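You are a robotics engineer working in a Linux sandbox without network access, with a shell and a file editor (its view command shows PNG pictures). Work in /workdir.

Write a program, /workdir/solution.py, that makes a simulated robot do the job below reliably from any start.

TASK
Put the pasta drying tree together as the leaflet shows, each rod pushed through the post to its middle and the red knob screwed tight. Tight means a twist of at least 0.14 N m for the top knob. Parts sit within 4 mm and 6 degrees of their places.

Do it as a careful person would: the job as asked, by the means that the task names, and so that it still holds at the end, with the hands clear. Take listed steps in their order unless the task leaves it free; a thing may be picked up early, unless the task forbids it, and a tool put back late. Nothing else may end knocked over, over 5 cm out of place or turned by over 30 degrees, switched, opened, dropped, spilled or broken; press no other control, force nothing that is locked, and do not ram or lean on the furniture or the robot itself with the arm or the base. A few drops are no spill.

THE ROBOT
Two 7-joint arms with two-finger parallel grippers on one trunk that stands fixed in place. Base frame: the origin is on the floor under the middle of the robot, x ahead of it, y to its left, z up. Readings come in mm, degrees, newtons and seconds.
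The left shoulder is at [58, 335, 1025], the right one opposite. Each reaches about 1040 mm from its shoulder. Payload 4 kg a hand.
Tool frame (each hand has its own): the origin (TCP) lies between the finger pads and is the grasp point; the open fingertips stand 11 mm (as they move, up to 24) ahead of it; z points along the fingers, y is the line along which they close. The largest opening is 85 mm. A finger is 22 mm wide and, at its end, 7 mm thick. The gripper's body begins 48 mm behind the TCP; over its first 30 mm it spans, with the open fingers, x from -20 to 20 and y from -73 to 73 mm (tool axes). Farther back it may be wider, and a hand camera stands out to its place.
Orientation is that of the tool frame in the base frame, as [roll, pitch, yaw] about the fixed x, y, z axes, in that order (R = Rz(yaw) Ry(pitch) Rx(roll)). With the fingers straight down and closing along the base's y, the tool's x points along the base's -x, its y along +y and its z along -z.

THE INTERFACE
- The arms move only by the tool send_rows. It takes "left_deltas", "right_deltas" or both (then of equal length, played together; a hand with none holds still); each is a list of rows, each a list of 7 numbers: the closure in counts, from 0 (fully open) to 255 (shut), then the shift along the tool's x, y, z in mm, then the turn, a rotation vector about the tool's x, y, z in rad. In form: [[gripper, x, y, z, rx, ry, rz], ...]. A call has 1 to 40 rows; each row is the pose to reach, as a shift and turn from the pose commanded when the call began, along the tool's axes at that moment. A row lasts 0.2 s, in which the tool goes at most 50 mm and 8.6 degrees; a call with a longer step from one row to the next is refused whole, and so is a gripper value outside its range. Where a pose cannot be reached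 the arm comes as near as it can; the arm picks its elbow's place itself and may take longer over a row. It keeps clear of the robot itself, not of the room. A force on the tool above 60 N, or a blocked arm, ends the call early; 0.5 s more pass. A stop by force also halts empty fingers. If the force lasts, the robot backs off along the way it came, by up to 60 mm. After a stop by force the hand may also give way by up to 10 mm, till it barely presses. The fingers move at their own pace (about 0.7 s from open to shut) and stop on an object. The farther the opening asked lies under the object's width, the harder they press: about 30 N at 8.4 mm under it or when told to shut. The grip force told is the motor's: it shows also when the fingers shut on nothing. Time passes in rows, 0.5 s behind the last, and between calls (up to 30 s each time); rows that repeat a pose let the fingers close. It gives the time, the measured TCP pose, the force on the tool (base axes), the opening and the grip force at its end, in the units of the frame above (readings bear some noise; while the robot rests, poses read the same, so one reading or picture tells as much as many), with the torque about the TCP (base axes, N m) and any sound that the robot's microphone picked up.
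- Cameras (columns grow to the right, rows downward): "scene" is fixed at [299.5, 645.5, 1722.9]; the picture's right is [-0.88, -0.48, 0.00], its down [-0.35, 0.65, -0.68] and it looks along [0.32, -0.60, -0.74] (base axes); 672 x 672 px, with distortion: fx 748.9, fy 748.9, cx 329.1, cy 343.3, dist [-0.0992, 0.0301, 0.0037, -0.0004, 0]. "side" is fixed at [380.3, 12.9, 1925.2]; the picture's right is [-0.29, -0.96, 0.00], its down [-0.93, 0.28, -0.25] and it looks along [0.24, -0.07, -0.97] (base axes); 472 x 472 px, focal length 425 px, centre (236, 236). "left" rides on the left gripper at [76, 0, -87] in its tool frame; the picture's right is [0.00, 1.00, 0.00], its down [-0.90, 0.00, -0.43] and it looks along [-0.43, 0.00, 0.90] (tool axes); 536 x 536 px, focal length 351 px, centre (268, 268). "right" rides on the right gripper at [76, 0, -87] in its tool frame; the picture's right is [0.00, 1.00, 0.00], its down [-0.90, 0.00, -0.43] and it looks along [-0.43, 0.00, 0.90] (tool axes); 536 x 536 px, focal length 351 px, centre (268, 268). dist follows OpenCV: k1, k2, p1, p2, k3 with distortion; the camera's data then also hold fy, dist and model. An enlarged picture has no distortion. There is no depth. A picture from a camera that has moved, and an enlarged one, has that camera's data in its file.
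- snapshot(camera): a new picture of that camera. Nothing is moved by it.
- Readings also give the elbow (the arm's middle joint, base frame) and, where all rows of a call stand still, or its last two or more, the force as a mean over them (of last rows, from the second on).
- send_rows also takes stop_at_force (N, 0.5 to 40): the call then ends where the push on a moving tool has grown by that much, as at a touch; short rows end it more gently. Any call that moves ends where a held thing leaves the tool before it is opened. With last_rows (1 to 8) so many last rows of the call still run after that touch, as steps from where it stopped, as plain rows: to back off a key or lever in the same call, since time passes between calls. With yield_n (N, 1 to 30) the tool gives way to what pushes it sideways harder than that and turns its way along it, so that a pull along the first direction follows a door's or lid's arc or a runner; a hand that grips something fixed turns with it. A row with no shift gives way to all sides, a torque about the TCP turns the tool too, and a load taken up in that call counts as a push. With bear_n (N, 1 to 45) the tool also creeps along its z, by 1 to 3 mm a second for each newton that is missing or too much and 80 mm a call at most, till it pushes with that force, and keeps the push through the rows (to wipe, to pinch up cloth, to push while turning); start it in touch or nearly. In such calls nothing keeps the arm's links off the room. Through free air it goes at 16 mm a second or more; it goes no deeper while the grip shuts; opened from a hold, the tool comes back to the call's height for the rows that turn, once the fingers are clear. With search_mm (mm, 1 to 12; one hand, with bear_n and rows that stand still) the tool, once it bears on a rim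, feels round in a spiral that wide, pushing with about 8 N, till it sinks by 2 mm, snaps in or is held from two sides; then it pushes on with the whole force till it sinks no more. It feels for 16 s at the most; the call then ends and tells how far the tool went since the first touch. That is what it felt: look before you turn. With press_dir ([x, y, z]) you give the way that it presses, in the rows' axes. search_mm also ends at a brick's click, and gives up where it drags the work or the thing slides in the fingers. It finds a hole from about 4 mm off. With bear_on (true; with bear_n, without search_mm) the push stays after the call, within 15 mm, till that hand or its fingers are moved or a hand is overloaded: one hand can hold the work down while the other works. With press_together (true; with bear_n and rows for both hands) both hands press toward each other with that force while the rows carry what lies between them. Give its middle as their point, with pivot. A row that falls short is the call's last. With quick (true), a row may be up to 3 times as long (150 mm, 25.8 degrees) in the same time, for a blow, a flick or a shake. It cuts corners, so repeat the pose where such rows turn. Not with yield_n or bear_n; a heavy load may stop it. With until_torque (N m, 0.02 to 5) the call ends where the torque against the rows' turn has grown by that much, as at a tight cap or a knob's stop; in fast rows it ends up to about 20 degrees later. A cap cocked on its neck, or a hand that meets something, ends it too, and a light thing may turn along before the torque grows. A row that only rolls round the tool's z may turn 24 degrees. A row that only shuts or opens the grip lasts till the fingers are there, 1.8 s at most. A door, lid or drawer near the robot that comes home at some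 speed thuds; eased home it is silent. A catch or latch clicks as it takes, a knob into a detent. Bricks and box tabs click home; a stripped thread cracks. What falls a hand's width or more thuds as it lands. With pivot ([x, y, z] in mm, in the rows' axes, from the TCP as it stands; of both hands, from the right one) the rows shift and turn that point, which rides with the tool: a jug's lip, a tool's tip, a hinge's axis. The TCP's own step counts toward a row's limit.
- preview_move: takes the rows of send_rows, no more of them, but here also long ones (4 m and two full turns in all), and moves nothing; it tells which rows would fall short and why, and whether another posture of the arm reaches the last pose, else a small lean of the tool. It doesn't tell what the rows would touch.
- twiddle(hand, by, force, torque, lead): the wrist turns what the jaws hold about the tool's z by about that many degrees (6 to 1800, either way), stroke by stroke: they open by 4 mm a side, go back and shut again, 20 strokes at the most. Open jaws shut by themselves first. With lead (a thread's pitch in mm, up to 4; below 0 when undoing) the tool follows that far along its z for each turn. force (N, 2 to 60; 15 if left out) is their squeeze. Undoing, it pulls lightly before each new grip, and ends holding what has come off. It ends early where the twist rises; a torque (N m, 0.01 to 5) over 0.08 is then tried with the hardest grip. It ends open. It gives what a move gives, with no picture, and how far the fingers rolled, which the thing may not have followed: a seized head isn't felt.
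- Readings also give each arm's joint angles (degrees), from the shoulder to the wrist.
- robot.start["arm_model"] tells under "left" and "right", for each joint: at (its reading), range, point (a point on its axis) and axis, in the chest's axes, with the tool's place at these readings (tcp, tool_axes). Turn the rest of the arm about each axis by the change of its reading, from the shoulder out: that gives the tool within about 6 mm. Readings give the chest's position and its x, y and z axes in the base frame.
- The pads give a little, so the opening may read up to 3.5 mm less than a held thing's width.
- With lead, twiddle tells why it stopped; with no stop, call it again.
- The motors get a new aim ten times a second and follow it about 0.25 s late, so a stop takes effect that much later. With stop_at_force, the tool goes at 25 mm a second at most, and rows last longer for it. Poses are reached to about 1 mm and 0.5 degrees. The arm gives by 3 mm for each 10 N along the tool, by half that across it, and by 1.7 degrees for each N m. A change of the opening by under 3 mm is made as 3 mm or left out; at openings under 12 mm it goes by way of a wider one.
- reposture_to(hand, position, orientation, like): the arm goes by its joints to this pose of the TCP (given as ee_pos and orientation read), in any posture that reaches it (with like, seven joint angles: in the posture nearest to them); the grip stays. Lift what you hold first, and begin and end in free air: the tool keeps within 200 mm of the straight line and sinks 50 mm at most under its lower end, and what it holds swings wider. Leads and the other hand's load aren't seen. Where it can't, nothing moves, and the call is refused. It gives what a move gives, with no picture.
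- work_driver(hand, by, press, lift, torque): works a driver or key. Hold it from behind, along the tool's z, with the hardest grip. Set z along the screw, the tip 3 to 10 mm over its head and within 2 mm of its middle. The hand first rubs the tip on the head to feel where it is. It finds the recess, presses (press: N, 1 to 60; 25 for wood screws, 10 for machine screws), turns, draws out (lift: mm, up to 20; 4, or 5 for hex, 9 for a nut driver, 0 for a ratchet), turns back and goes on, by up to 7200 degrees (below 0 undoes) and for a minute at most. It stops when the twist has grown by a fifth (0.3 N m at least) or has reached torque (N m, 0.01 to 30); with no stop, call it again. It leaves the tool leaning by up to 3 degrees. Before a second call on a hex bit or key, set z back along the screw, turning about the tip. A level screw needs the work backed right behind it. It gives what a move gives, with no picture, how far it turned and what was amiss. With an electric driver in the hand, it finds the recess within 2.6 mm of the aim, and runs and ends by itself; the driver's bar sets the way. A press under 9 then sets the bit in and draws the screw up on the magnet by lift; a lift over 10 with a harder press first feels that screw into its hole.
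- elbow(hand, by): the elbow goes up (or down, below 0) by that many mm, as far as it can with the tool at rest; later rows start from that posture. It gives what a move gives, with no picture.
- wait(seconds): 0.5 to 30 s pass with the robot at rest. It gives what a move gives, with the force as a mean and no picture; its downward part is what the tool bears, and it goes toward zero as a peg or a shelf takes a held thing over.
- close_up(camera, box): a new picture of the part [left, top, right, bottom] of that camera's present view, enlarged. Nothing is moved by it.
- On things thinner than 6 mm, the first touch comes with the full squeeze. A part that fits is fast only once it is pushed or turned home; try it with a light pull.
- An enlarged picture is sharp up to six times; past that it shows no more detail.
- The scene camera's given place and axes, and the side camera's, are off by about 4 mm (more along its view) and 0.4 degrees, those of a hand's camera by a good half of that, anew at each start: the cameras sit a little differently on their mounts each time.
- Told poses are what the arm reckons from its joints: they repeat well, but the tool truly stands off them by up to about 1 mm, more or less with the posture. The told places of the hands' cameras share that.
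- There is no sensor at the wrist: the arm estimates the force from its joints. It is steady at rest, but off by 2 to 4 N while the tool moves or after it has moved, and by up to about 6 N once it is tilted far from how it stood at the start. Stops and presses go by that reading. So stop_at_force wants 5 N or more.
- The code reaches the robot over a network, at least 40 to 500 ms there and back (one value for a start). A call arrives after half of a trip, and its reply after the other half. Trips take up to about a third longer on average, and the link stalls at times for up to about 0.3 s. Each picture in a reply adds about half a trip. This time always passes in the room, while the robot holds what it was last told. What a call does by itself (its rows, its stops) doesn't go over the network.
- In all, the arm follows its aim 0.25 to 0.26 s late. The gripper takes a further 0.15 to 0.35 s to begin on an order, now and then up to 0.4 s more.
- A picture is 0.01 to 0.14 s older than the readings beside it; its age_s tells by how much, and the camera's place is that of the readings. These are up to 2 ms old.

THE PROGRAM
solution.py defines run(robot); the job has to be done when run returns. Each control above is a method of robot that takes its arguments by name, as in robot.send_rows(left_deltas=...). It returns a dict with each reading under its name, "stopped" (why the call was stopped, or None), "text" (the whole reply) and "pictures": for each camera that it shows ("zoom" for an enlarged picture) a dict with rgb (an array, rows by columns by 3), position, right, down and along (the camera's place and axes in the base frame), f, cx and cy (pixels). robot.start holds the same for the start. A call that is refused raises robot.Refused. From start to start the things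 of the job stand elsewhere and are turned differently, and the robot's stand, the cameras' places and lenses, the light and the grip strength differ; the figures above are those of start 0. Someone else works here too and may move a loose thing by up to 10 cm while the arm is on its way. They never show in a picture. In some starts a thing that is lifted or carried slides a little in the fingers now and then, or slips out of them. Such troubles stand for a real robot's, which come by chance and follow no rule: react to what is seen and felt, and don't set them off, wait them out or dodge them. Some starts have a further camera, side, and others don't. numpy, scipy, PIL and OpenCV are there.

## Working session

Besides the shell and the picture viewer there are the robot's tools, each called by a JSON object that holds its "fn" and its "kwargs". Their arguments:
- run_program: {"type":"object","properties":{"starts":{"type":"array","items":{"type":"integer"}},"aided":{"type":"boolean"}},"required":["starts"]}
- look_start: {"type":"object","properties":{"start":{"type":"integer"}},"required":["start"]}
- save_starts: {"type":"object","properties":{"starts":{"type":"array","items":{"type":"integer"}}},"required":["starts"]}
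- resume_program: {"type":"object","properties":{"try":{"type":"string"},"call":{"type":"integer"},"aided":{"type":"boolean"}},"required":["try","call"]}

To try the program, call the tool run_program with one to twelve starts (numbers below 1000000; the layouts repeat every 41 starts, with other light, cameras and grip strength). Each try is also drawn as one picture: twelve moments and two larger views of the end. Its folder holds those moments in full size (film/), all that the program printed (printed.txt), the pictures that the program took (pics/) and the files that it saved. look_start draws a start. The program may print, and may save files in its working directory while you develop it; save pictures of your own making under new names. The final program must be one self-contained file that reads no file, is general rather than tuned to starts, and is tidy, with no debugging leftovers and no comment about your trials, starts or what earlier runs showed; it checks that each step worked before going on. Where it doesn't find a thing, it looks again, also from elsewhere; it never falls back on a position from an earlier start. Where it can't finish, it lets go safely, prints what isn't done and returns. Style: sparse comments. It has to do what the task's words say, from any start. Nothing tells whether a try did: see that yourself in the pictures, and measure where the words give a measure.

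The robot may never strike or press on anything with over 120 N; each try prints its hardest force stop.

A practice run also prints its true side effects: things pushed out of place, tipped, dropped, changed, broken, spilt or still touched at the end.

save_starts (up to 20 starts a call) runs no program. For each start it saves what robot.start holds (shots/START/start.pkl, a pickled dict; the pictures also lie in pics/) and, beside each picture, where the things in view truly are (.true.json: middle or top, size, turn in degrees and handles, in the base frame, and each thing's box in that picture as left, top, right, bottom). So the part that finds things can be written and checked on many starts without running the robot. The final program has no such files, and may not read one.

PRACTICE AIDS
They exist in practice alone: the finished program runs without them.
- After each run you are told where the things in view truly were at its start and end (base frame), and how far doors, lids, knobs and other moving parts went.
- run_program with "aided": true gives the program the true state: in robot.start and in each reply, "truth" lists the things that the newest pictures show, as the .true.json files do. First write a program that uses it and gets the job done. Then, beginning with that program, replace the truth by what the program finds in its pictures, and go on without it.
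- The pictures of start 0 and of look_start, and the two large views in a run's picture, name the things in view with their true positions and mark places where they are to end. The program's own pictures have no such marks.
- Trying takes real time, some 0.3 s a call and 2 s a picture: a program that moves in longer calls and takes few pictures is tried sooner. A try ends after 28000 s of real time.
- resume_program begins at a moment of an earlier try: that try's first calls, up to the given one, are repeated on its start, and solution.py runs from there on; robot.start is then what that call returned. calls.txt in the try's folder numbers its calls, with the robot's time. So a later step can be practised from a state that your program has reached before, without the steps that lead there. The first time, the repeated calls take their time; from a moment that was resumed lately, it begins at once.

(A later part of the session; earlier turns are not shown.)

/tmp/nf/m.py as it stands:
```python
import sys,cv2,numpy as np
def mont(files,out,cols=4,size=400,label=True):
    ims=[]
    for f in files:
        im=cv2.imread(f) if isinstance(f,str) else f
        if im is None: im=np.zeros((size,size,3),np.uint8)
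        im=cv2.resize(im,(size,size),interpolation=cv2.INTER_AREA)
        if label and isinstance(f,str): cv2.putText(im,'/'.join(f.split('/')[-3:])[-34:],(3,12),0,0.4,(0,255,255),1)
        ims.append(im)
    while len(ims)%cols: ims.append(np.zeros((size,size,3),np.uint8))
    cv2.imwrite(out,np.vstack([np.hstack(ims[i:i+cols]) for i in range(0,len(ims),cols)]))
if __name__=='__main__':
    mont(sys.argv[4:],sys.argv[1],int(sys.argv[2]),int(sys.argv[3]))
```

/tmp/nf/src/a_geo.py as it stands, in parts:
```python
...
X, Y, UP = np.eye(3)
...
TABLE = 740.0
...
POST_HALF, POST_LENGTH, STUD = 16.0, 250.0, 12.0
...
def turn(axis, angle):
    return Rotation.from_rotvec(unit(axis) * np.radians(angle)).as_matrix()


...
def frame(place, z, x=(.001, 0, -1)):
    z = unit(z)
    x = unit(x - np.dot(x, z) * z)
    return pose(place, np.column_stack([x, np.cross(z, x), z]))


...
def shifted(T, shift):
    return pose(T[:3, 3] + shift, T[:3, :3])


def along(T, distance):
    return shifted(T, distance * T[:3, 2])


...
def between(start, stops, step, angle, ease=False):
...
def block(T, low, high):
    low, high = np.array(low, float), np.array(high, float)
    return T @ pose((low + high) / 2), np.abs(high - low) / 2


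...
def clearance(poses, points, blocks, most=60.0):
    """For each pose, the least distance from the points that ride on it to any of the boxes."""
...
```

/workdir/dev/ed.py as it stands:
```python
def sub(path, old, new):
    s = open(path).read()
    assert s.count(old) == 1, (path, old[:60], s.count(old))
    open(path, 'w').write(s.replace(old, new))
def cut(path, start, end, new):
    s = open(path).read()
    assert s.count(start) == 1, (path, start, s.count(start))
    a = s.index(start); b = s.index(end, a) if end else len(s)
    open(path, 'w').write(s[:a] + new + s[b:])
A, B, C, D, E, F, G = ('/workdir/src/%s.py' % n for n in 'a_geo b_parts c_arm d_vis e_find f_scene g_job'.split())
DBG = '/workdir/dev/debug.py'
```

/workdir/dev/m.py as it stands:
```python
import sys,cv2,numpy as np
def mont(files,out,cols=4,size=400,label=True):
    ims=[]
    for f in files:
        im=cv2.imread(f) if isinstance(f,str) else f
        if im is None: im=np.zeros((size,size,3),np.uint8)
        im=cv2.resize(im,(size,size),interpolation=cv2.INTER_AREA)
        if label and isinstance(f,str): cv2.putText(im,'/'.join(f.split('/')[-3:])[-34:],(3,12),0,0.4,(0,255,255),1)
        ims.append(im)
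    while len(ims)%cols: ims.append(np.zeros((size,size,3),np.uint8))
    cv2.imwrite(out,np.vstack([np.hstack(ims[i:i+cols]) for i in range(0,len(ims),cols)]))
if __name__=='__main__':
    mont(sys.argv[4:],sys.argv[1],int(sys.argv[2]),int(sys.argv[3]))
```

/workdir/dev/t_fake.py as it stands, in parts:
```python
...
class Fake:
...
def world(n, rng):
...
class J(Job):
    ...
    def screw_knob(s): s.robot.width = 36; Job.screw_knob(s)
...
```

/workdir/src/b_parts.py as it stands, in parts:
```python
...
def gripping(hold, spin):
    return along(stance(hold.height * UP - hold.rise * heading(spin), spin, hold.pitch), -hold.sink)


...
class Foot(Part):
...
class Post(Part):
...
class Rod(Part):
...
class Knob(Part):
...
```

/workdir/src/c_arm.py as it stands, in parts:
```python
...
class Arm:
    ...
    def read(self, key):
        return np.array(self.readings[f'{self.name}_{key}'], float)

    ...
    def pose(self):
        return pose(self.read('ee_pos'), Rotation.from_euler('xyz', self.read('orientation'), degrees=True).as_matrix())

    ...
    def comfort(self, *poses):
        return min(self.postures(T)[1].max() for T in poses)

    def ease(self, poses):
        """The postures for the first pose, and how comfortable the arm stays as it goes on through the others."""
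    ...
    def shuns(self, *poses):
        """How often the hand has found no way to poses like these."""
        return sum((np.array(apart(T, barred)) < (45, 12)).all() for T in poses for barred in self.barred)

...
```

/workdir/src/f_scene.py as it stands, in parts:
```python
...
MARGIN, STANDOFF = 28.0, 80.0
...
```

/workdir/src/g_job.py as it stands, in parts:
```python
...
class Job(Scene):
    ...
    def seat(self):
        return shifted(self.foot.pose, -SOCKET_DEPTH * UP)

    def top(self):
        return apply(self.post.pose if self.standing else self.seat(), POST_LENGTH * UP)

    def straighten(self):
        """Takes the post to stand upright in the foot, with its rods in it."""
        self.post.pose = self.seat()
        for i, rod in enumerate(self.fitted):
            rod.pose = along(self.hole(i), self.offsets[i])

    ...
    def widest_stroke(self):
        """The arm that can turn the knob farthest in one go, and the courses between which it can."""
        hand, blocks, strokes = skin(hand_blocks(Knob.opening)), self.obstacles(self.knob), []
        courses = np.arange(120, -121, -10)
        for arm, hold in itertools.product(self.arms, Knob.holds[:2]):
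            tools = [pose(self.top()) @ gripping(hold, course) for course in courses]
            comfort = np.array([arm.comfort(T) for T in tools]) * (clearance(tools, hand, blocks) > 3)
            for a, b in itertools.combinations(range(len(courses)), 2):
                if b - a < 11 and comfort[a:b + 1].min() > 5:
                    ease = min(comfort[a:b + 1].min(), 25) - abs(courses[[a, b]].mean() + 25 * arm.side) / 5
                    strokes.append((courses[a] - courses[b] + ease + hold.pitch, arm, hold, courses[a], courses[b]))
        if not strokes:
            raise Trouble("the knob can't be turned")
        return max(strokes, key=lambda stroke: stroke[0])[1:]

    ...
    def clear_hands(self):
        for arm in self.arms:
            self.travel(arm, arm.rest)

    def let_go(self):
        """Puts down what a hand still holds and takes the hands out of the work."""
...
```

```bash
cd /workdir && ls runs/035_start21 runs/035_start21/film | head -40; ls runs/035_start21/pics | wc -l; cat > dev/t_screw.py <<'P'
"""The knob's strokes alone, over many places of the foot."""
import sys
src = open('t_fake.py').read().split("for n in map(int, sys.argv[2:])")[0]
exec(src)
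def trial(x, y, yaw, verbose=False):
    r = Fake(21); job = J(r); job.W = world(21, None); job.jog = set()
    job.foot = Foot(pose((x, y, 770), turn(UP, yaw))); job.boards = []
    job.unseen = [block(pose(job.foot.middle * Y), (x + 200, -330, 0), (x + 500, 330, TABLE + 290))]
    job.post = Post(job.seat()); job.standing = True; job.fitted = [Rod(pose()) for _ in range(8)]; job.offsets = [0.] * 8; job.straighten(); job.finished = 8
    job.knob = Knob(frame(job.top() + 8 * UP, UP)); job.clear_hands()
    if verbose:
        arm, hold, a, b = job.widest_stroke()[:4]; print(arm.name, hold, a, b)
        tools = [pose(job.top() + 8 * UP) @ gripping(hold, c) for c in np.linspace(a, b, 10)]
        print([round(arm.comfort(T)) for T in [along(tools[0], -80)] + tools])
        print('ease', arm.ease([along(tools[0], -80)] + between(along(tools[0], -80), tools, 40, 10))[1].max())
    notes = []
    for attempt in range(3):
        try: job.kg = 1.6; job.screw_knob(); break
        except Trouble as e: notes.append(str(e)); job.let_go()
    else: notes.append('FAILED')
    return notes, r
if __name__ == '__main__':
    if sys.argv[1] == 'one':
        print(trial(*map(float, sys.argv[2:5]), True)[0])
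    else:
        rng = np.random.default_rng(int(sys.argv[1])); bad = 0
        for k in range(int(sys.argv[2])):
            x, y, yaw = rng.uniform(610, 810), rng.uniform(-170, 110), rng.uniform(0, 360)
            notes, r = trial(x, y, yaw)
            if notes or r.n['short']: bad += 1; print(round(x), round(y), round(yaw), notes, r.n['short'], flush=True)
        print('bad', bad)
P
cd dev; for yaw in -108 -18; do python3 t_screw.py one 748 -6 $yaw; done; python3 t_screw.py one 750 -4 -108;  python3 t_screw.py one 746 -8 -108; (timeout 500 python3 t_screw.py 1 60 & timeout 500 python3 t_screw.py 2 60; wait)
```

```text
runs/035_start21:
calls.txt
film
film.png
pics
printed.txt
solution.py

runs/035_start21/film:
00_0s.png
01_42s.png
02_85s.png
03_121s.png
04_194s.png
05_272s.png
06_374s.png
07_518s.png
08_715s.png
09_840s.png
10_986s.png
11_1123s.png
296
right Hold(height=24.0, pitch=55, sink=12.0, rise=0.0) 80 -20
[-7, 11, 29, 40, 46, 47, 43, 38, 31, 23, 14]
ease -6.5629939779171025
[]
right Hold(height=24.0, pitch=55, sink=12.0, rise=0.0) 80 -20
[-7, 11, 29, 40, 46, 47, 43, 38, 31, 23, 14]
ease -6.5629939779171025
[]
right Hold(height=24.0, pitch=55, sink=12.0, rise=0.0) 80 -20
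[-99, 9, 28, 39, 45, 46, 42, 37, 30, 22, 13]
ease -99.0
['the right hand finds no way', 'the right hand finds no way', 'the right hand finds no way', 'FAILED']
right Hold(height=24.0, pitch=55, sink=12.0, rise=0.0) 80 -20
[-1, 13, 30, 40, 47, 47, 43, 38, 32, 24, 15]
ease -0.7283988053116559
[]
bad 0
bad 0
```

```bash
cd /workdir/dev && python3 - <<'P'
from ed import *
sub(G, """            comfort = np.array([arm.comfort(T) for T in tools]) * (clearance(tools, hand, blocks) > 3)
""", """            leads = [shifted(along(T, -STANDOFF), STUD * UP) for T in tools]
            comfort = np.array(list(map(arm.comfort, tools, leads))) * (clearance(tools, hand, blocks) > 3)
""")
sub(G, """                    strokes.append((courses[a] - courses[b] + ease + hold.pitch, arm, hold, courses[a], courses[b]))
""", """                    merit = courses[a] - courses[b] + ease + hold.pitch - 100 * arm.shuns(leads[a])
                    strokes.append((merit, arm, hold, courses[a], courses[b]))
""")
P
python3 t_screw.py one 750 -4 -108; cat > t_stroke.py <<'P'
exec(open('t_screw.py').read().split("def trial")[0])
r = Fake(21); job = J(r)
for y in range(120, -201, -40):
    row = []
    for x in range(600, 861, 20):
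        job.foot = Foot(pose((x, y, 770), turn(UP, 20))); job.boards = []; job.unseen = []
        job.post = Post(job.seat()); job.standing = True; job.fitted = [Rod(pose()) for _ in range(8)]; job.offsets = [0.] * 8; job.straighten()
        job.knob = Knob(frame(job.top() + 8 * UP, UP))
        try: arm, hold, a, b = job.widest_stroke(); row.append(f'{arm.name[0]}{hold.pitch}:{a:4d}{b:4d}')
        except Trouble: row.append('     none   ')
    print(f'{y:5d}', ' '.join(row))
P
python3 t_stroke.py
```

```text
right Hold(height=24.0, pitch=45, sink=12.0, rise=0.0) 80 -20
[24, 27, 43, 53, 59, 56, 50, 44, 35, 26, 17]
ease 15.132341039561926
[]
  120 l55:  30 -70 l55:  30 -70 l55:  30 -70 l55:  30 -70 l55:  30 -70 l55:  20 -80 l55:  30 -70 l55:  30 -70 l55:  30 -70 l45:  30 -70 l45:  30 -70 l45:  30 -60 l45:  30 -60 l45:  30 -60
   80 l55:  20 -80 l55:  20 -80 l55:  20 -80 l55:  20 -80 l55:  20 -80 l55:  20 -80 l55:  20 -80 l55:  20 -70 l55:  30 -70 l55:  30 -70 l45:  20 -70 l45:  30 -70 l45:  20 -60 l45:  20 -60
   40 l55:  20 -80 l55:  20 -80 l55:  20 -80 l55:  10 -90 l55:  20 -80 l55:  20 -80 l55:  20 -80 l45:  20 -80 l45:  20 -80 l45:  20 -70 l45:  20 -70 l45:  20 -70 l45:  10 -60 l45:  20 -60
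    0 l55:  10 -90 l55:  10 -90 l55:  10 -90 l55:  10 -90 l55:  10 -90 l55:  20 -80 l55:  20 -80 l45:  20 -80 l45:  20 -80 l45:  10 -70 l45:  10 -70 l45:  10 -60 l45:  10 -60 l45:   0 -50
  -40 r55:  80 -20 r55:  80 -20 r55:  80 -20 r55:  90 -10 r55:  80 -20 r55:  80 -20 r55:  80 -20 r45:  80 -20 r45:  80 -20 r45:  70 -20 r45:  70 -20 r45:  70 -20 r45:  60 -10 r45:  60 -20
  -80 r55:  80 -20 r55:  80 -20 r55:  80 -20 r55:  80 -20 r55:  80 -20 r55:  80 -20 r55:  80 -20 r55:  70 -20 r55:  70 -30 r55:  70 -30 r45:  70 -20 r45:  70 -30 r45:  60 -20 r45:  60 -20
 -120 r55:  80 -20 r55:  80 -20 r55:  80 -20 r55:  80 -20 r55:  80 -20 r55:  80 -20 r55:  70 -30 r55:  70 -30 r55:  70 -30 r45:  70 -30 r45:  70 -30 r45:  60 -30 r45:  60 -30 r45:  60 -30
 -160 r55:  80 -20 r55:  80 -20 r55:  80 -20 r55:  80 -20 r55:  80 -20 r55:  70 -30 r55:  70 -30 r55:  70 -30 r55:  70 -30 r45:  70 -30 r55:  60 -30 r45:  60 -30 r45:  60 -30 r45:  50 -30
 -200 r55:  80 -20 r55:  80 -20 r55:  80 -20 r55:  80 -20 r55:  80 -20 r55:  70 -30 r55:  70 -30 r55:  70 -30 r55:  60 -40 r55:  60 -40 r55:  60 -40 r45:  60 -40 r45:  60 -40 r45:  60 -40
```

```bash
cd /workdir && cat src/d_vis.py src/e_find.py; cat runs/035_start23/printed.txt
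```

```text
# ---------------------------------------------------------------- fitting outlines to pictures

class View:
    """A picture of a hand's camera, with the things that may hide others in it."""

    def __init__(self, picture, arm, things):
        self.rgb = np.asarray(picture['rgb'], np.float32)
        self.size = self.rgb.shape[0]
        self.lens = np.array([[picture['f'], 0, picture['cx'] - .5], [0, picture['f'], picture['cy'] - .5], [0, 0, 1]])
        self.arm, self.tool = arm, arm.pose
        self.seat = inv(self.tool) @ pose(picture['position'], np.column_stack(
            [picture['right'], picture['down'], picture['along']]))
        self.screens = [(thing, box) for thing in things for box in thing.blocks()]
        self.slopes = {}

    @property
    def camera(self):
        return self.tool @ self.arm.mount @ self.seat

    @property
    def eye(self):
        return self.camera[:3, 3]

    def project(self, points, camera=None):
        p = apply(inv(self.camera if camera is None else camera), points) @ self.lens.T
        return p[..., :2] / np.maximum(p[..., 2:], 1)

    def scale(self, points):
        return self.lens[0, 0] / np.maximum(apply(inv(self.camera), points)[..., 2], 20)

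    def ray(self, pixel):
        return unit(self.camera[:3, :3] @ inv(self.lens) @ np.r_[pixel, 1])

    def sees(self, part, points):
        uv = self.project(points)
        return ((uv > 3) & (uv < self.size - 4)).all(1) & unhidden(
            self.eye, points, [box for thing, box in self.screens if thing not in (part, *part.riders)])

    def normals(self, T, edges):
        way = self.project(apply(T, edges[:, :3] + edges[:, 3:])) - self.project(apply(T, edges[:, :3]))
        return unit(way + 1e-9)[:, ::-1] * [1, -1]

    def edges(self, part, T):
        """The points of a part's outline that are in sight, and the outline's normals in the picture."""
        edges = part.outline(apply(inv(T), self.eye))
        edges = edges[self.sees(part, apply(T, edges[:, :3]))]
        return edges[:, :3], self.normals(T, edges)

    def flat(self, T, half, step):
        """The picture laid out on the x-y plane of T."""
        n = 2 * int(half / step) + 1
        grid = np.array([[step, 0, -step * (n // 2)], [0, step, -step * (n // 2)], [0, 0, 0], [0, 0, 1]])
        return cv2.warpPerspective(self.rgb, self.lens @ (inv(self.camera) @ T @ grid)[:3], (n, n),
                                   flags=cv2.INTER_LINEAR | cv2.WARP_INVERSE_MAP)

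    def contrast(self, uv, normals, blur):
        """The size of the colour step across a line through each pixel."""
        blur = max(1.0, round(blur * 2) / 2)
        if blur not in self.slopes:
            soft = cv2.GaussianBlur(self.rgb, (0, 0), blur) * (blur * 1.45 / 8)
            self.slopes[blur] = cv2.Sobel(soft, -1, 1, 0), cv2.Sobel(soft, -1, 0, 1)
        uv, normals = uv.astype(np.float32), normals.astype(np.float32)
        gx, gy = (cv2.remap(g, uv, None, cv2.INTER_LINEAR) for g in self.slopes[blur])
        return np.linalg.norm(gx * normals[..., :1] + gy * normals[..., 1:], axis=-1)


def sweep(views, part, axes, *ranges, blur=1.0):
    """Tries every mix of (twist index, reach, step) about the axes, and leaves the part where it fits best."""
    twists = np.zeros((1, 6))
    for index, reach, step in ranges:
        values = np.arange(-int(reach / step), int(reach / step) + 1) * step
        twists = (twists[:, None] + values[:, None] * np.eye(6)[index]).reshape(-1, 6)
    turns = Rotation.from_rotvec(np.radians(twists[:, 3:])).as_matrix()
    local = inv(axes) @ part.pose
    score = -1e-4 * np.abs(twists).sum(1)
    for view in views:
        points, normals = view.edges(part, part.pose)
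        if len(points):
            soft = blur * np.median(view.scale(apply(part.pose, points)))
            for some in np.array_split(np.arange(len(twists)), len(twists) // 2000 + 1):
                moved = apply(local, points) @ turns[some].transpose(0, 2, 1) + twists[some, None, :3]
                step = view.contrast(view.project(moved, inv(axes) @ view.camera), normals, soft)
                score[some] += (step / (step + 25)).sum(1)
    part.pose = nudged(axes, twists[score.argmax()]) @ local
    return score.max()


def rodlike(core, *sides):
    """From 0 to 1, how much a colour stands out from those beside it as pale wood does."""
    def shades(colour):
        red, green, blue = np.moveaxis(colour, -1, 0)
        return np.log(red + green + 40), 2 * (red - blue) / (red + 30)
    (light, warmth), (lights, warmths) = shades(core), shades(np.array(sides))
    ridge = np.maximum(light - lights.max(0), warmth - 1.7 * warmths.max(0))
    return np.clip(ridge / .2, 0, 1) * (core[..., 0] > core[..., 2] + 6)


def slide(views, rod, reach, bias):
    """Moves a rod along itself to where the pictures show two ends and no break between them."""
    half, shifts = int(ROD_HALF), np.arange(-reach, reach + 1)
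    run, span = np.arange(-reach - half - 8, reach + half + 9), np.abs(np.arange(-half - 8, half + 9)) - half
    line, score = rod.middle + run[:, None] * rod.axis, -bias * np.minimum(np.abs(shifts) / 8, 1)
    ends = np.clip(1 - np.abs(span + .5) / 3, 0, 1) / 3 - (span < -6) / 6
    for view in views:
        across = np.arange(-10, 11)[:, None, None] * unit(np.cross(view.eye - rod.middle, rod.axis))
        strip = cv2.remap(view.rgb, view.project(line + across).astype(np.float32), None, cv2.INTER_LINEAR)
        seen = np.convolve(view.sees(rod, line), np.ones(7), 'same') == 7
        soft = np.log(cv2.GaussianBlur(strip, (0, 0), 1)[7:14] + 20)
        change = np.roll(soft, 2, 1) - np.roll(soft, -2, 1)
        change = np.linalg.norm(change - .75 * change.mean(2, keepdims=True), axis=2).mean(0)
        breaks = np.maximum(1.5 * change / (change + .06) - .5, 0) * seen
        wood = (rodlike(strip[8:13].mean(0), strip[:3].mean(0), strip[-3:].mean(0)) - .3) * seen
        score += np.convolve(breaks, ends, 'valid') + .015 * np.convolve(wood, span < 0, 'valid')
    rod.pose = along(rod.pose, shifts[score.argmax()])


def match(view, part, T, reach):
    """Pairs outline points with the nearest clear edges. Returns the pairs and how many points were in sight."""
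    points, normals = view.edges(part, T)
    if not len(points):
        return (points, normals, normals, np.zeros(0)), 0
    uv, scale = view.project(apply(T, points)), view.scale(apply(T, points))
    ticks = np.linspace(-1, 1, 41)
    span = (reach * scale + 1.5)[:, None]
    step = view.contrast(uv[:, None] + (span * ticks)[..., None] * normals[:, None], normals[:, None],
                         .3 * np.median(scale))
    step = cv2.GaussianBlur(step, (5, 1), 1)
    peaks = (step[:, 1:-1] >= step[:, :-2]) & (step[:, 1:-1] > step[:, 2:]) & (step[:, 1:-1] > 5)
    k = (peaks * step[:, 1:-1] * (1 - .7 * ticks[1:-1] ** 2)).argmax(1) + 1
    a, b, c = (step[np.arange(len(k)), k + d] for d in (-1, 0, 1))
    offset = ticks[k] + .025 * (c - a) / np.maximum(2 * b - a - c, 1e-6)
    ok = peaks.any(1)
    found = uv + span * offset[:, None] * normals
    return (points[ok], normals[ok], found[ok], scale[ok]), len(points)


def misses(view, pairs, T, camera=None):
    points, normals, found, scale = pairs
    return ((view.project(apply(T, points), camera) - found) * normals).sum(1) / scale


def share(view, part, T):
    """How much of a part's outline lies on edges in a picture."""
    pairs, total = match(view, part, T, 1.2)
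    return (np.abs(misses(view, pairs, T)) < .5 + .4 / pairs[3]).sum() / max(total, 30)


def solve(residuals, x, noise):
    """Robust least squares; each unknown is counted in units of how far it may be off."""
    r = residuals(x)
    J = np.column_stack([(residuals(x + .01 * e) - r) / .01 for e in np.eye(len(x))])
    step = np.zeros(len(x))
    for _ in range(12):
        weight = .25 / (noise ** 2 + (r + J @ step) ** 2)
        step = -np.linalg.solve(J.T * weight @ J + np.eye(len(x)), J.T * weight @ r + x)
    return x + step


def polish(views, *fits, slack=0.0, reaches=(2.5, 1.5, 1.0)):
    """Fits each (part, axes, spread in mm and degrees) to the edges; a camera may stand off its told place by
    the slack. Returns the shares that fit, by part and view."""
    spread = np.concatenate([fit[2] for fit in fits] + [[slack] * 3] * len(views))
    basis = np.diag(spread)[np.flatnonzero(spread)]
    starts = [inv(axes) @ part.pose for part, axes, _ in fits]

    def poses(x):
        return [nudged(fit[1], twist) @ start
                for fit, start, twist in zip(fits, starts, (x @ basis)[:6 * len(fits)].reshape(-1, 6))]

    def sights(x):
        return [(view, fit[0], shifted(T, shift)) for fit, T in zip(fits, poses(x))
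                for view, shift in zip(views, (x @ basis)[6 * len(fits):].reshape(-1, 3))]

    def residuals(x):
        return np.concatenate([misses(view, pairs, T) for (view, _, T), pairs in zip(sights(x), found)])
    x = np.zeros(len(basis))
    for reach in reaches:
        found = [match(*sight, reach)[0] for sight in sights(x)]
        x = solve(residuals, x, reach / 3)
    for fit, T in zip(fits, poses(x)):
        fit[0].pose = T
    return np.reshape([share(*sight) for sight in sights(x)], (len(fits), -1))


def track(views, part, axes, spread, *ranges, slack=0.0):
    """Fits a part where it is taken to be, unless a search finds a clearly better place. Returns its shares."""
    told, fits = part.pose, []
    for search in ((), ranges):
        part.pose = told
        sweep(views, part, axes, *search, blur=1.3)
        if isinstance(part, Rod):
            slide(views, part, 40, .8)
        shares = polish(views, (part, axes, spread), slack=slack)[0]
        fits.append((shares[0] + shares[1:].sum() / 2 - .08 * bool(search), shares, part.pose))
    _, shares, part.pose = max(fits, key=lambda fit: fit[0])
    return shares


def fit_held(views, base, part, tool):
    """Fits a part in the jaws together with what it goes into. Returns their shares in the first view."""
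    pads = apply(inv(part.pose), along(tool, 12)[:3, 3])[2]
    jaws = frame(apply(part.pose, pads * UP), part.axis, np.cross(tool[:3, 1], part.axis))
    track(views, base, base.pose, base.play, (0, 9, 1), (1, 9, 1), (5, 3, 1), slack=1)
    track(views, part, jaws, part.give, *part.slips, slack=1)
    return polish(views, (base, base.pose, base.play), (part, jaws, part.give), slack=1)[:, 0]


def fit_threaded(view, rod, hole, reach):
    """Fits a rod that sits in a hole, where it lies level if it is balanced. Returns the share that fits."""
    sweep([view], rod, hole, (0, 1.5, .5), (4, 2.5, .25))
    slide([view], rod, reach, .4)
    offset = apply(inv(hole), rod.middle)[2]
    start, fits = along(hole, offset) if abs(offset) < POST_HALF else rod.pose, []
    for shift in (0, -4, 4):
        rod.pose = along(start, shift)
        shares = polish([view], (rod, hole, (.5, 1.5, 5, 1.5, .3, 0)), reaches=(4, 2.5, 1.5, 1))
        fits.append((sweep([view], rod, hole), shares[0, 0], rod.pose))
    _, best, rod.pose = max(fits, key=lambda fit: fit[0])
    return best


def refit(views, part, reach, swing):
    """Follows a resting part that may have shifted or turned a little. Returns the share that fits in each view."""
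    sweep(views, part, pose(part.middle), (0, reach, 1.5), (1, reach, 1.5), (5, swing, .75), blur=1.5)
    return polish(views, (part, pose(part.middle), (3, 3, 0, 0, 0, min(swing, 2))), slack=1)[0]


def calibrate(views, foot):
    """Finds how a hand's camera truly sits, and where the foot is, from that camera's views of it."""
    arm = views[0].arm
    spread = np.r_[2.5, 2.5, 2.5, .3, .3, .3, 5, 5, .7, 2, [.35] * 3 * len(views)]

    def unpack(x):
        x = x * spread
        T = nudged(foot.pose, np.r_[x[6:9], 0, 0, x[9]])
        return nudged(CAMERA, x[:6]) @ inv(CAMERA), T, [shifted(T, slack) for slack in x[10:].reshape(-1, 3)]

    def residuals(x):
        mount, _, places = unpack(x)
        return np.concatenate([misses(view, pairs, T, view.tool @ mount @ view.seat)
                               for view, pairs, T in zip(views, found, places)])
    x, seen = np.zeros(len(spread)), []
    for view in views:
        guess = Foot(foot.pose)
        sweep([view], guess, guess.pose, (0, 14, 1), (1, 14, 1), (2, 6, 2))
        polish([view], (guess, guess.pose, (5, 5, 3, .5, .5, 2)))
        seen.append(guess.pose)
    for noise in (1.0, .4, .3):
        found = [match(view, foot, T, 1.2)[0] for view, T in zip(views, seen)]
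        x = solve(residuals, x, noise)
        arm.mount, place, seen = unpack(x)
    if min(share(view, foot, T) for view, T in zip(views, seen)) < .55:
        arm.mount = np.eye(4)
        raise Trouble(f"the {arm.name} camera's views of the foot don't agree")
    foot.pose = pose(np.r_[place[:2, 3], foot.pose[2, 3]], place[:3, :3])
# ---------------------------------------------------------------- finding the parts

def mean_over(image, length, width):
    return cv2.blur(image, (2 * int(length / 4) + 1, 2 * int(width / 4) + 1))


def slid(image, dx, dy):
    return np.roll(image, (-int(round(dy / 2)), -int(round(dx / 2))), (0, 1))


def scan(view, height, angles, respond, count, gap, fan=25):
    """The best places and courses for a pattern in a level plane, at 2 mm a pixel."""
    sight = view.ray(np.array([.5, .3]) * view.size)
    centre = view.eye + sight * (height - view.eye[2]) / sight[2]
    hits = []
    for angle in angles:
        T = pose(centre, turn(UP, angle))
        score = respond(view.flat(T, 490, 2.0))[85:-85, 85:-85].copy()
        for _ in range(count):
            v, u = np.unravel_index(score.argmax(), score.shape)
            hits.append((score[v, u], T @ pose(np.r_[2.0 * (np.array([u, v]) - len(score) // 2), 0])))
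            score[max(v - gap[1] // 2, 0):v + gap[1] // 2 + 1, max(u - gap[0] // 2, 0):u + gap[0] // 2 + 1] = -9
    best = []
    for score, T in sorted(hits, key=lambda hit: -hit[0]):
        if score > 0 and len(best) < count and not any(
                (np.abs(t[:2]) < gap).all() and abs(wrap(t[5], 180)) <= fan
                for t in (twist_between(B, T) for _, B in best)):
            best.append((score, T))
    return best


def foot_response(image):
    white = np.log(image.min(2) + 20)
    inside, outside = mean_over(white, 130, 18), mean_over(white, 110, 8)
    inner, outer = mean_over(white, 18, 130), mean_over(white, 8, 110)
    rims = [slid(inside, 0, s * 66) for s in (-1, 1)] + [slid(inner, s * 66, 0) for s in (-1, 1)]
    beyond = [slid(outside, 0, s * 90) for s in (-1, 1)] + [slid(outer, s * 90, 0) for s in (-1, 1)]
    darkest = np.min(rims, 0)
    return np.tanh(darkest - np.array(beyond)).mean(0) + .5 * np.tanh(darkest - mean_over(white, 24, 24))


def hole_response(image):
    core = mean_over(np.log(image[..., 0] + 20), 5, 5)
    around = np.min([slid(core, 10 * x, 10 * y) for x, y in ((1, 0), (-1, 0), (0, 1), (0, -1))], 0)
    wood = mean_over((image[..., 0] - image[..., 2]) / (image[..., 0] + 20), 200, 20)
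    dark = cv2.dilate(np.minimum(around - core, .5), np.ones((3, 3)))
    row = [slid(dark, x, 0) for x in (-60, -20, 20, 60)]
    return (np.sum(row, 0) - np.max(row, 0)) / 3 * (wood > .08)


def rod_response(image):
    core = mean_over(image, 9, 5)
    ridge = rodlike(core, slid(core, 0, 9), slid(core, 0, -9))
    beyond = mean_over(ridge, 20, 1)
    return mean_over(ridge, 276, 1) - .1 * (slid(beyond, 156, 0) + slid(beyond, -156, 0))


def board_response(image):
    wood = np.clip((image[..., 0] - image[..., 2]) / (image[..., 0] + 20) / .25, 0, 1)
    a, b = BOARD_HALF
    long, short = mean_over(wood, 1.8 * a, 10), mean_over(wood, 10, 1.8 * b)
    steps = [slid(long, 0, s * (b - 8)) - slid(long, 0, s * (b + 12)) for s in (-1, 1)]
    steps += [slid(short, s * (a - 8), 0) - slid(short, s * (a + 12), 0) for s in (-1, 1)]
    return np.mean(steps, 0) * mean_over(wood, 1.8 * a, 1.8 * b)


def shown_twice(shares, least=.5):
    return np.sort(shares)[-2] > least


def find_foot(views):
    fits = []
    for view in views:
        for _, T in scan(view, TABLE + FOOT_HEIGHT, range(0, 90, 10), foot_response, 2, (60, 60), 90):
            foot = Foot(T)
            sweep([view], foot, T, (0, 12, 2), (1, 12, 2), (5, 24, 1.5), blur=2)
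            if share(view, foot, foot.pose) > .25:
                sweep(views, foot, foot.pose, (0, 8, 2), (1, 8, 2), blur=2)
                shares = polish(views, (foot, foot.pose, (5, 5, 0, 0, 0, 3)), slack=3)[0]
                if shown_twice(shares):
                    fits.append((shares.sum(), foot))
    return max(fits, key=lambda fit: fit[0], default=(0, None))[1]


def find_boards(views, foot):
    hits = [hit for view in views
            for hit in scan(view, TABLE + BOARD_HEIGHT, range(0, 180, 4), board_response, 2, (150, 150), 90)]
    boards = []
    for score, T in sorted(hits, key=lambda hit: -hit[0]):
        if score > .4 and len(boards) < 2 and all(apart(T, board.pose)[0] > 220 for board in boards):
            cradle_side = np.sign(T[:3, 1] @ (T[:3, 3] - foot.middle))
            boards.append(Board(frame(T[:3, 3], UP, cradle_side * T[:3, 0])))
            refit(views, boards[-1], 15, 3)
    return boards


def lying_fits(views, kind, T):
    """Fits for a rod or the post that was guessed from the first view: level on each surface, then at any slant."""
    eye = views[0].eye
    for level in kind.levels[::-1]:
        bar = kind(T)
        bar.pose = shifted(T, (bar.middle - eye) * (TABLE + level + kind.width / 2 - T[2, 3]) / (T[2, 3] - eye[2]))
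        sweep(views[:1], bar, frame(bar.middle, bar.axis), (1, 5, 1), (2, 12, 1), (3, 2, .25))
        yield bar, refit(views, bar, 3, 1)
    bar = kind(T)

    def axes():
        return frame(bar.middle, bar.axis, eye - bar.middle)
    sweep(views[:1], bar, axes(), (1, 6, 1), (3, 3, .3))
    sweep(views, bar, axes(), (0, 42, 2), (4, 20, .8), blur=1.5)
    sweep(views, bar, axes(), (2, 30, .7))
    shares = polish(views, (bar, axes(), (3, 3, 3, 1.5, 1.5, 4 * (kind is Post))), slack=.5)[0]
    if bar.corners()[:, 2].min() > TABLE - 8:
        yield bar, shares


def ridge(view, rod):
    """How much a rod's place in a picture looks like a rod."""
    across = np.cross(view.eye - rod.middle, rod.axis)
    image = view.flat(frame(rod.middle, np.cross(rod.axis, across), rod.axis), 170, 2.0)
    return rod_response(image)[84:87, 85].max()


def same_line(view, rod, other):
    normal = unit(np.cross(other.axis, other.middle - view.eye))
    ends = apply(rod.pose, [-100 * UP, 100 * UP])
    return np.abs((ends - view.eye) @ normal).max() < 9 and np.linalg.norm(rod.middle - other.middle) < 150


def find_rods(views, fitted, heights):
    """Rods other than the fitted ones, the clearest first."""
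    fits = []
    for height, k in itertools.product(heights, range(len(views))):
        order = views[k:] + views[:k]
        for score, T in scan(order[0], height, range(0, 180, 2), rod_response, 12, (140, 8)):
            guess = Rod(frame(T[:3, 3], T[:3, 0]))
            known = fitted + [rod for clear, rod, _ in fits if clear > .93]
            if score < .45 or any(same_line(order[0], guess, rod) for rod in known):
                continue
            for rank, (rod, shares) in enumerate(lying_fits(order, Rod, guess.pose)):
                ridges = np.array([ridge(view, rod) for view in order]) * (shares > .35)
                best = np.argsort(ridges)[-2:]
                clear, misfit = ridges[best].mean() - .01 * rank ** 2, max(.8 - shares[best].min(), 0)
                if min(ridges[best].min(), clear) > .62:
                    fits.append((clear - misfit / 2, rod, [order[i] for i in best]))
                if ridges[best].min() > .95 and misfit < .1:
                    break
    rods = []
    for _, rod, best in sorted(fits, key=lambda fit: -fit[0]):
        if not any(same_line(view, rod, known) for known in fitted + rods for view in best):
            rods.append(rod)
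    return rods


def orient_post(views, post):
    """Turns the post end for end, or by a quarter, if its holes then fit the pictures better."""
    middle, fits = along(post.pose, post.centre), []
    for flip, quarter in itertools.product((0, 180), (0, 90)):
        way = Post(along(middle @ pose(axes=turn(X, flip) @ turn(UP, quarter)), -post.centre))
        fits.append((sweep(views, way, way.pose, (2, 8, 1)), way))
    return max(fits, key=lambda fit: fit[0])[1]


def find_post(views):
    fits = []
    for k in range(len(views)):
        order = views[k:] + views[:k]
        for score, T in scan(order[0], TABLE + BOARD_HEIGHT + Post.width, range(0, 180, 3), hole_response, 2, (60, 12)):
            for way, odd in itertools.product((1, -1), (0, 1)) if score > .12 else ():
                lying = frame(T[:3, 3] - POST_HALF * UP, way * T[:3, 0])
                guess = nudged(lying, (0, 0, -np.mean(HOLES[odd::2]), 0, 0, 90 - 90 * odd))
                fits += [(np.sort(shares)[-3:].sum(), post) for post, shares in lying_fits(order, Post, guess)
                         if shown_twice(shares)]
        if k and fits:
            break
    return orient_post(views, max(fits, key=lambda fit: fit[0])[1]) if fits else None


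def red_mask(view):
    red, rest = view.rgb[..., 0], view.rgb[..., 1:]
    mask = (red > 1.55 * rest.max(2) + 8) & (rest[..., 0] < 1.25 * rest[..., 1] + 12)
    return cv2.morphologyEx(mask.astype(np.uint8), cv2.MORPH_CLOSE, np.ones((3, 3)))


def red_spots(views):
    """Places where two or more views show a red patch of the knob's size, the surest first."""
    blobs = []
    for view in views:
        _, _, stats, middles = cv2.connectedComponentsWithStats(red_mask(view))
        blobs.append([(middle, area) for middle, area in zip(middles[1:], stats[1:, cv2.CC_STAT_AREA]) if area > 40])

    def likeness(view, found, place):
        uv, radius = view.project(place), KNOB_RADIUS * view.scale(place)
        return max([1 - abs(np.log(area / np.pi / radius ** 2)) for middle, area in found
                    if np.linalg.norm(uv - middle) < .5 * radius] + [0])
    spots = []
    for (a, ours), (b, theirs) in itertools.combinations(zip(views, blobs), 2):
        for (p, _), (q, _) in itertools.product(ours, theirs):
            u, v = a.ray(p), b.ray(q)
            s, t = np.linalg.lstsq(np.column_stack([u, -v]), b.eye - a.eye, rcond=None)[0]
            place = (a.eye + s * u + b.eye + t * v) / 2
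            if TABLE + 5 < place[2] < TABLE + 320:
                likes = [likeness(view, found, place) for view, found in zip(views, blobs)]
                if shown_twice(likes, .1):
                    spots.append((sum(likes), place))
    return [place for _, place in sorted(spots, key=lambda spot: -spot[0])]


def centred(patch):
    rows, columns = np.nonzero(patch)
    return np.roll(patch, (60 - int(rows.mean() + .5), 60 - int(columns.mean() + .5)), (0, 1)) if len(rows) else patch


def orient_knob(views, place):
    """The knob at about a place, turned as close views show it."""
    axes = np.array([np.sqrt(1 - z * z) * heading(137.5 * i) + z * UP for i, z in enumerate(np.linspace(-1, 1, 300))])
    guesses = [Knob(along(frame(place, axis), -Knob.centre)) for axis in axes]
    overlap = np.zeros(len(guesses))
    for view in views:
        zoom, uv = 1.5 / view.scale(place), view.project(place)
        patch = cv2.warpAffine(red_mask(view), np.column_stack([zoom * np.eye(2), 60 - zoom * uv]), (120, 120))
        patch = centred(cv2.drawContours(patch, cv2.findContours(patch, cv2.RETR_EXTERNAL, cv2.CHAIN_APPROX_NONE)[0],
                                         -1, 1, cv2.FILLED))
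        for i, guess in enumerate(guesses):
            drawn = np.zeros_like(patch)
            for rims in Knob.rims:
                points = (view.project(apply(guess.pose, rims[::2])) - uv) * zoom + 60
                cv2.fillConvexPoly(drawn, cv2.convexHull(np.int32(16 * points)), 1, shift=4)
            drawn = centred(drawn)
            overlap[i] += (drawn & patch).sum() / (drawn | patch).sum()
    tries = [guesses[0], guesses[-1]]
    for _ in range(5):
        tries.append(Knob(guesses[overlap.argmax()].pose))
        overlap[axes @ tries[-1].axis > .85] = 0
    fits = []
    for knob in tries:
        sweep(views, knob, pose(place), (0, 9, 1.5), (1, 9, 1.5), (2, 9, 1.5), blur=1.2)
        shares = polish(views, (knob, along(knob.pose, knob.centre), (4, 4, 4, 12, 12, 0)), slack=1,
                        reaches=(3, 2.5, 1.5, 1))[0]
        if shown_twice(shares, .55):
            fits.append((shares.sum(), knob))
    return max(fits, key=lambda fit: fit[0], default=(0, None))[1]
fit rod 3: the rod slipped out of the right hand
fit rod 7: the rod slipped out of the right hand
check the rods: rod 1 isn't to be seen in the post
The tree is put together.
```

```bash
cd /workdir && ls runs/035_start23/pics | grep png | tail -32 | tr '\n' ' '; tail -60 runs/035_start23/calls.txt | awk '{printf "%s:%s ", $1, $4}'
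```

```text
561_zoom.png 563_zoom.png 565_zoom.png 567_zoom.png 569_zoom.png 571_zoom.png 573_zoom.png 575_zoom.png 577_zoom.png 580_zoom.png 584_zoom.png 586_zoom.png 588_zoom.png 590_zoom.png 592_zoom.png 594_zoom.png 596_zoom.png 598_zoom.png 603_zoom.png 606_zoom.png 610_zoom.png 613_zoom.png 626_zoom.png 629_zoom.png 632_left.png 635_left.png 638_right.png 642_right.png 645_zoom.png 648_zoom.png 652_zoom.png 655_zoom.png 548:send_rows 549:reposture_to 550:preview_move 551:close_up 552:preview_move 553:send_rows 554:close_up 555:reposture_to 556:reposture_to 557:preview_move 558:close_up 559:preview_move 560:send_rows 561:close_up 562:preview_move 563:send_rows 564:send_rows 565:send_rows 566:send_rows 567:send_rows 568:send_rows 569:send_rows 570:send_rows 571:preview_move 572:send_rows 573:close_up 574:preview_move 575:send_rows 576:close_up 577:reposture_to 578:preview_move 579:snapshot 580:reposture_to 581:preview_move 582:snapshot 583:reposture_to 584:preview_move 585:snapshot 586:reposture_to 587:reposture_to 588:preview_move 589:snapshot 590:reposture_to 591:preview_move 592:close_up 593:preview_move 594:send_rows 595:close_up 596:reposture_to 597:reposture_to 598:preview_move 599:close_up 600:preview_move 601:send_rows 602:close_up 603:reposture_to 604:reposture_to 605:preview_move 606:reposture_to 607:preview_move 
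```

```bash
cd /workdir && python3 dev/m.py /tmp/a.png 3 520 runs/035_start23/pics/{603,606,610,613,626,629,645,648,652}_zoom.png
```

```text
(no output)
```

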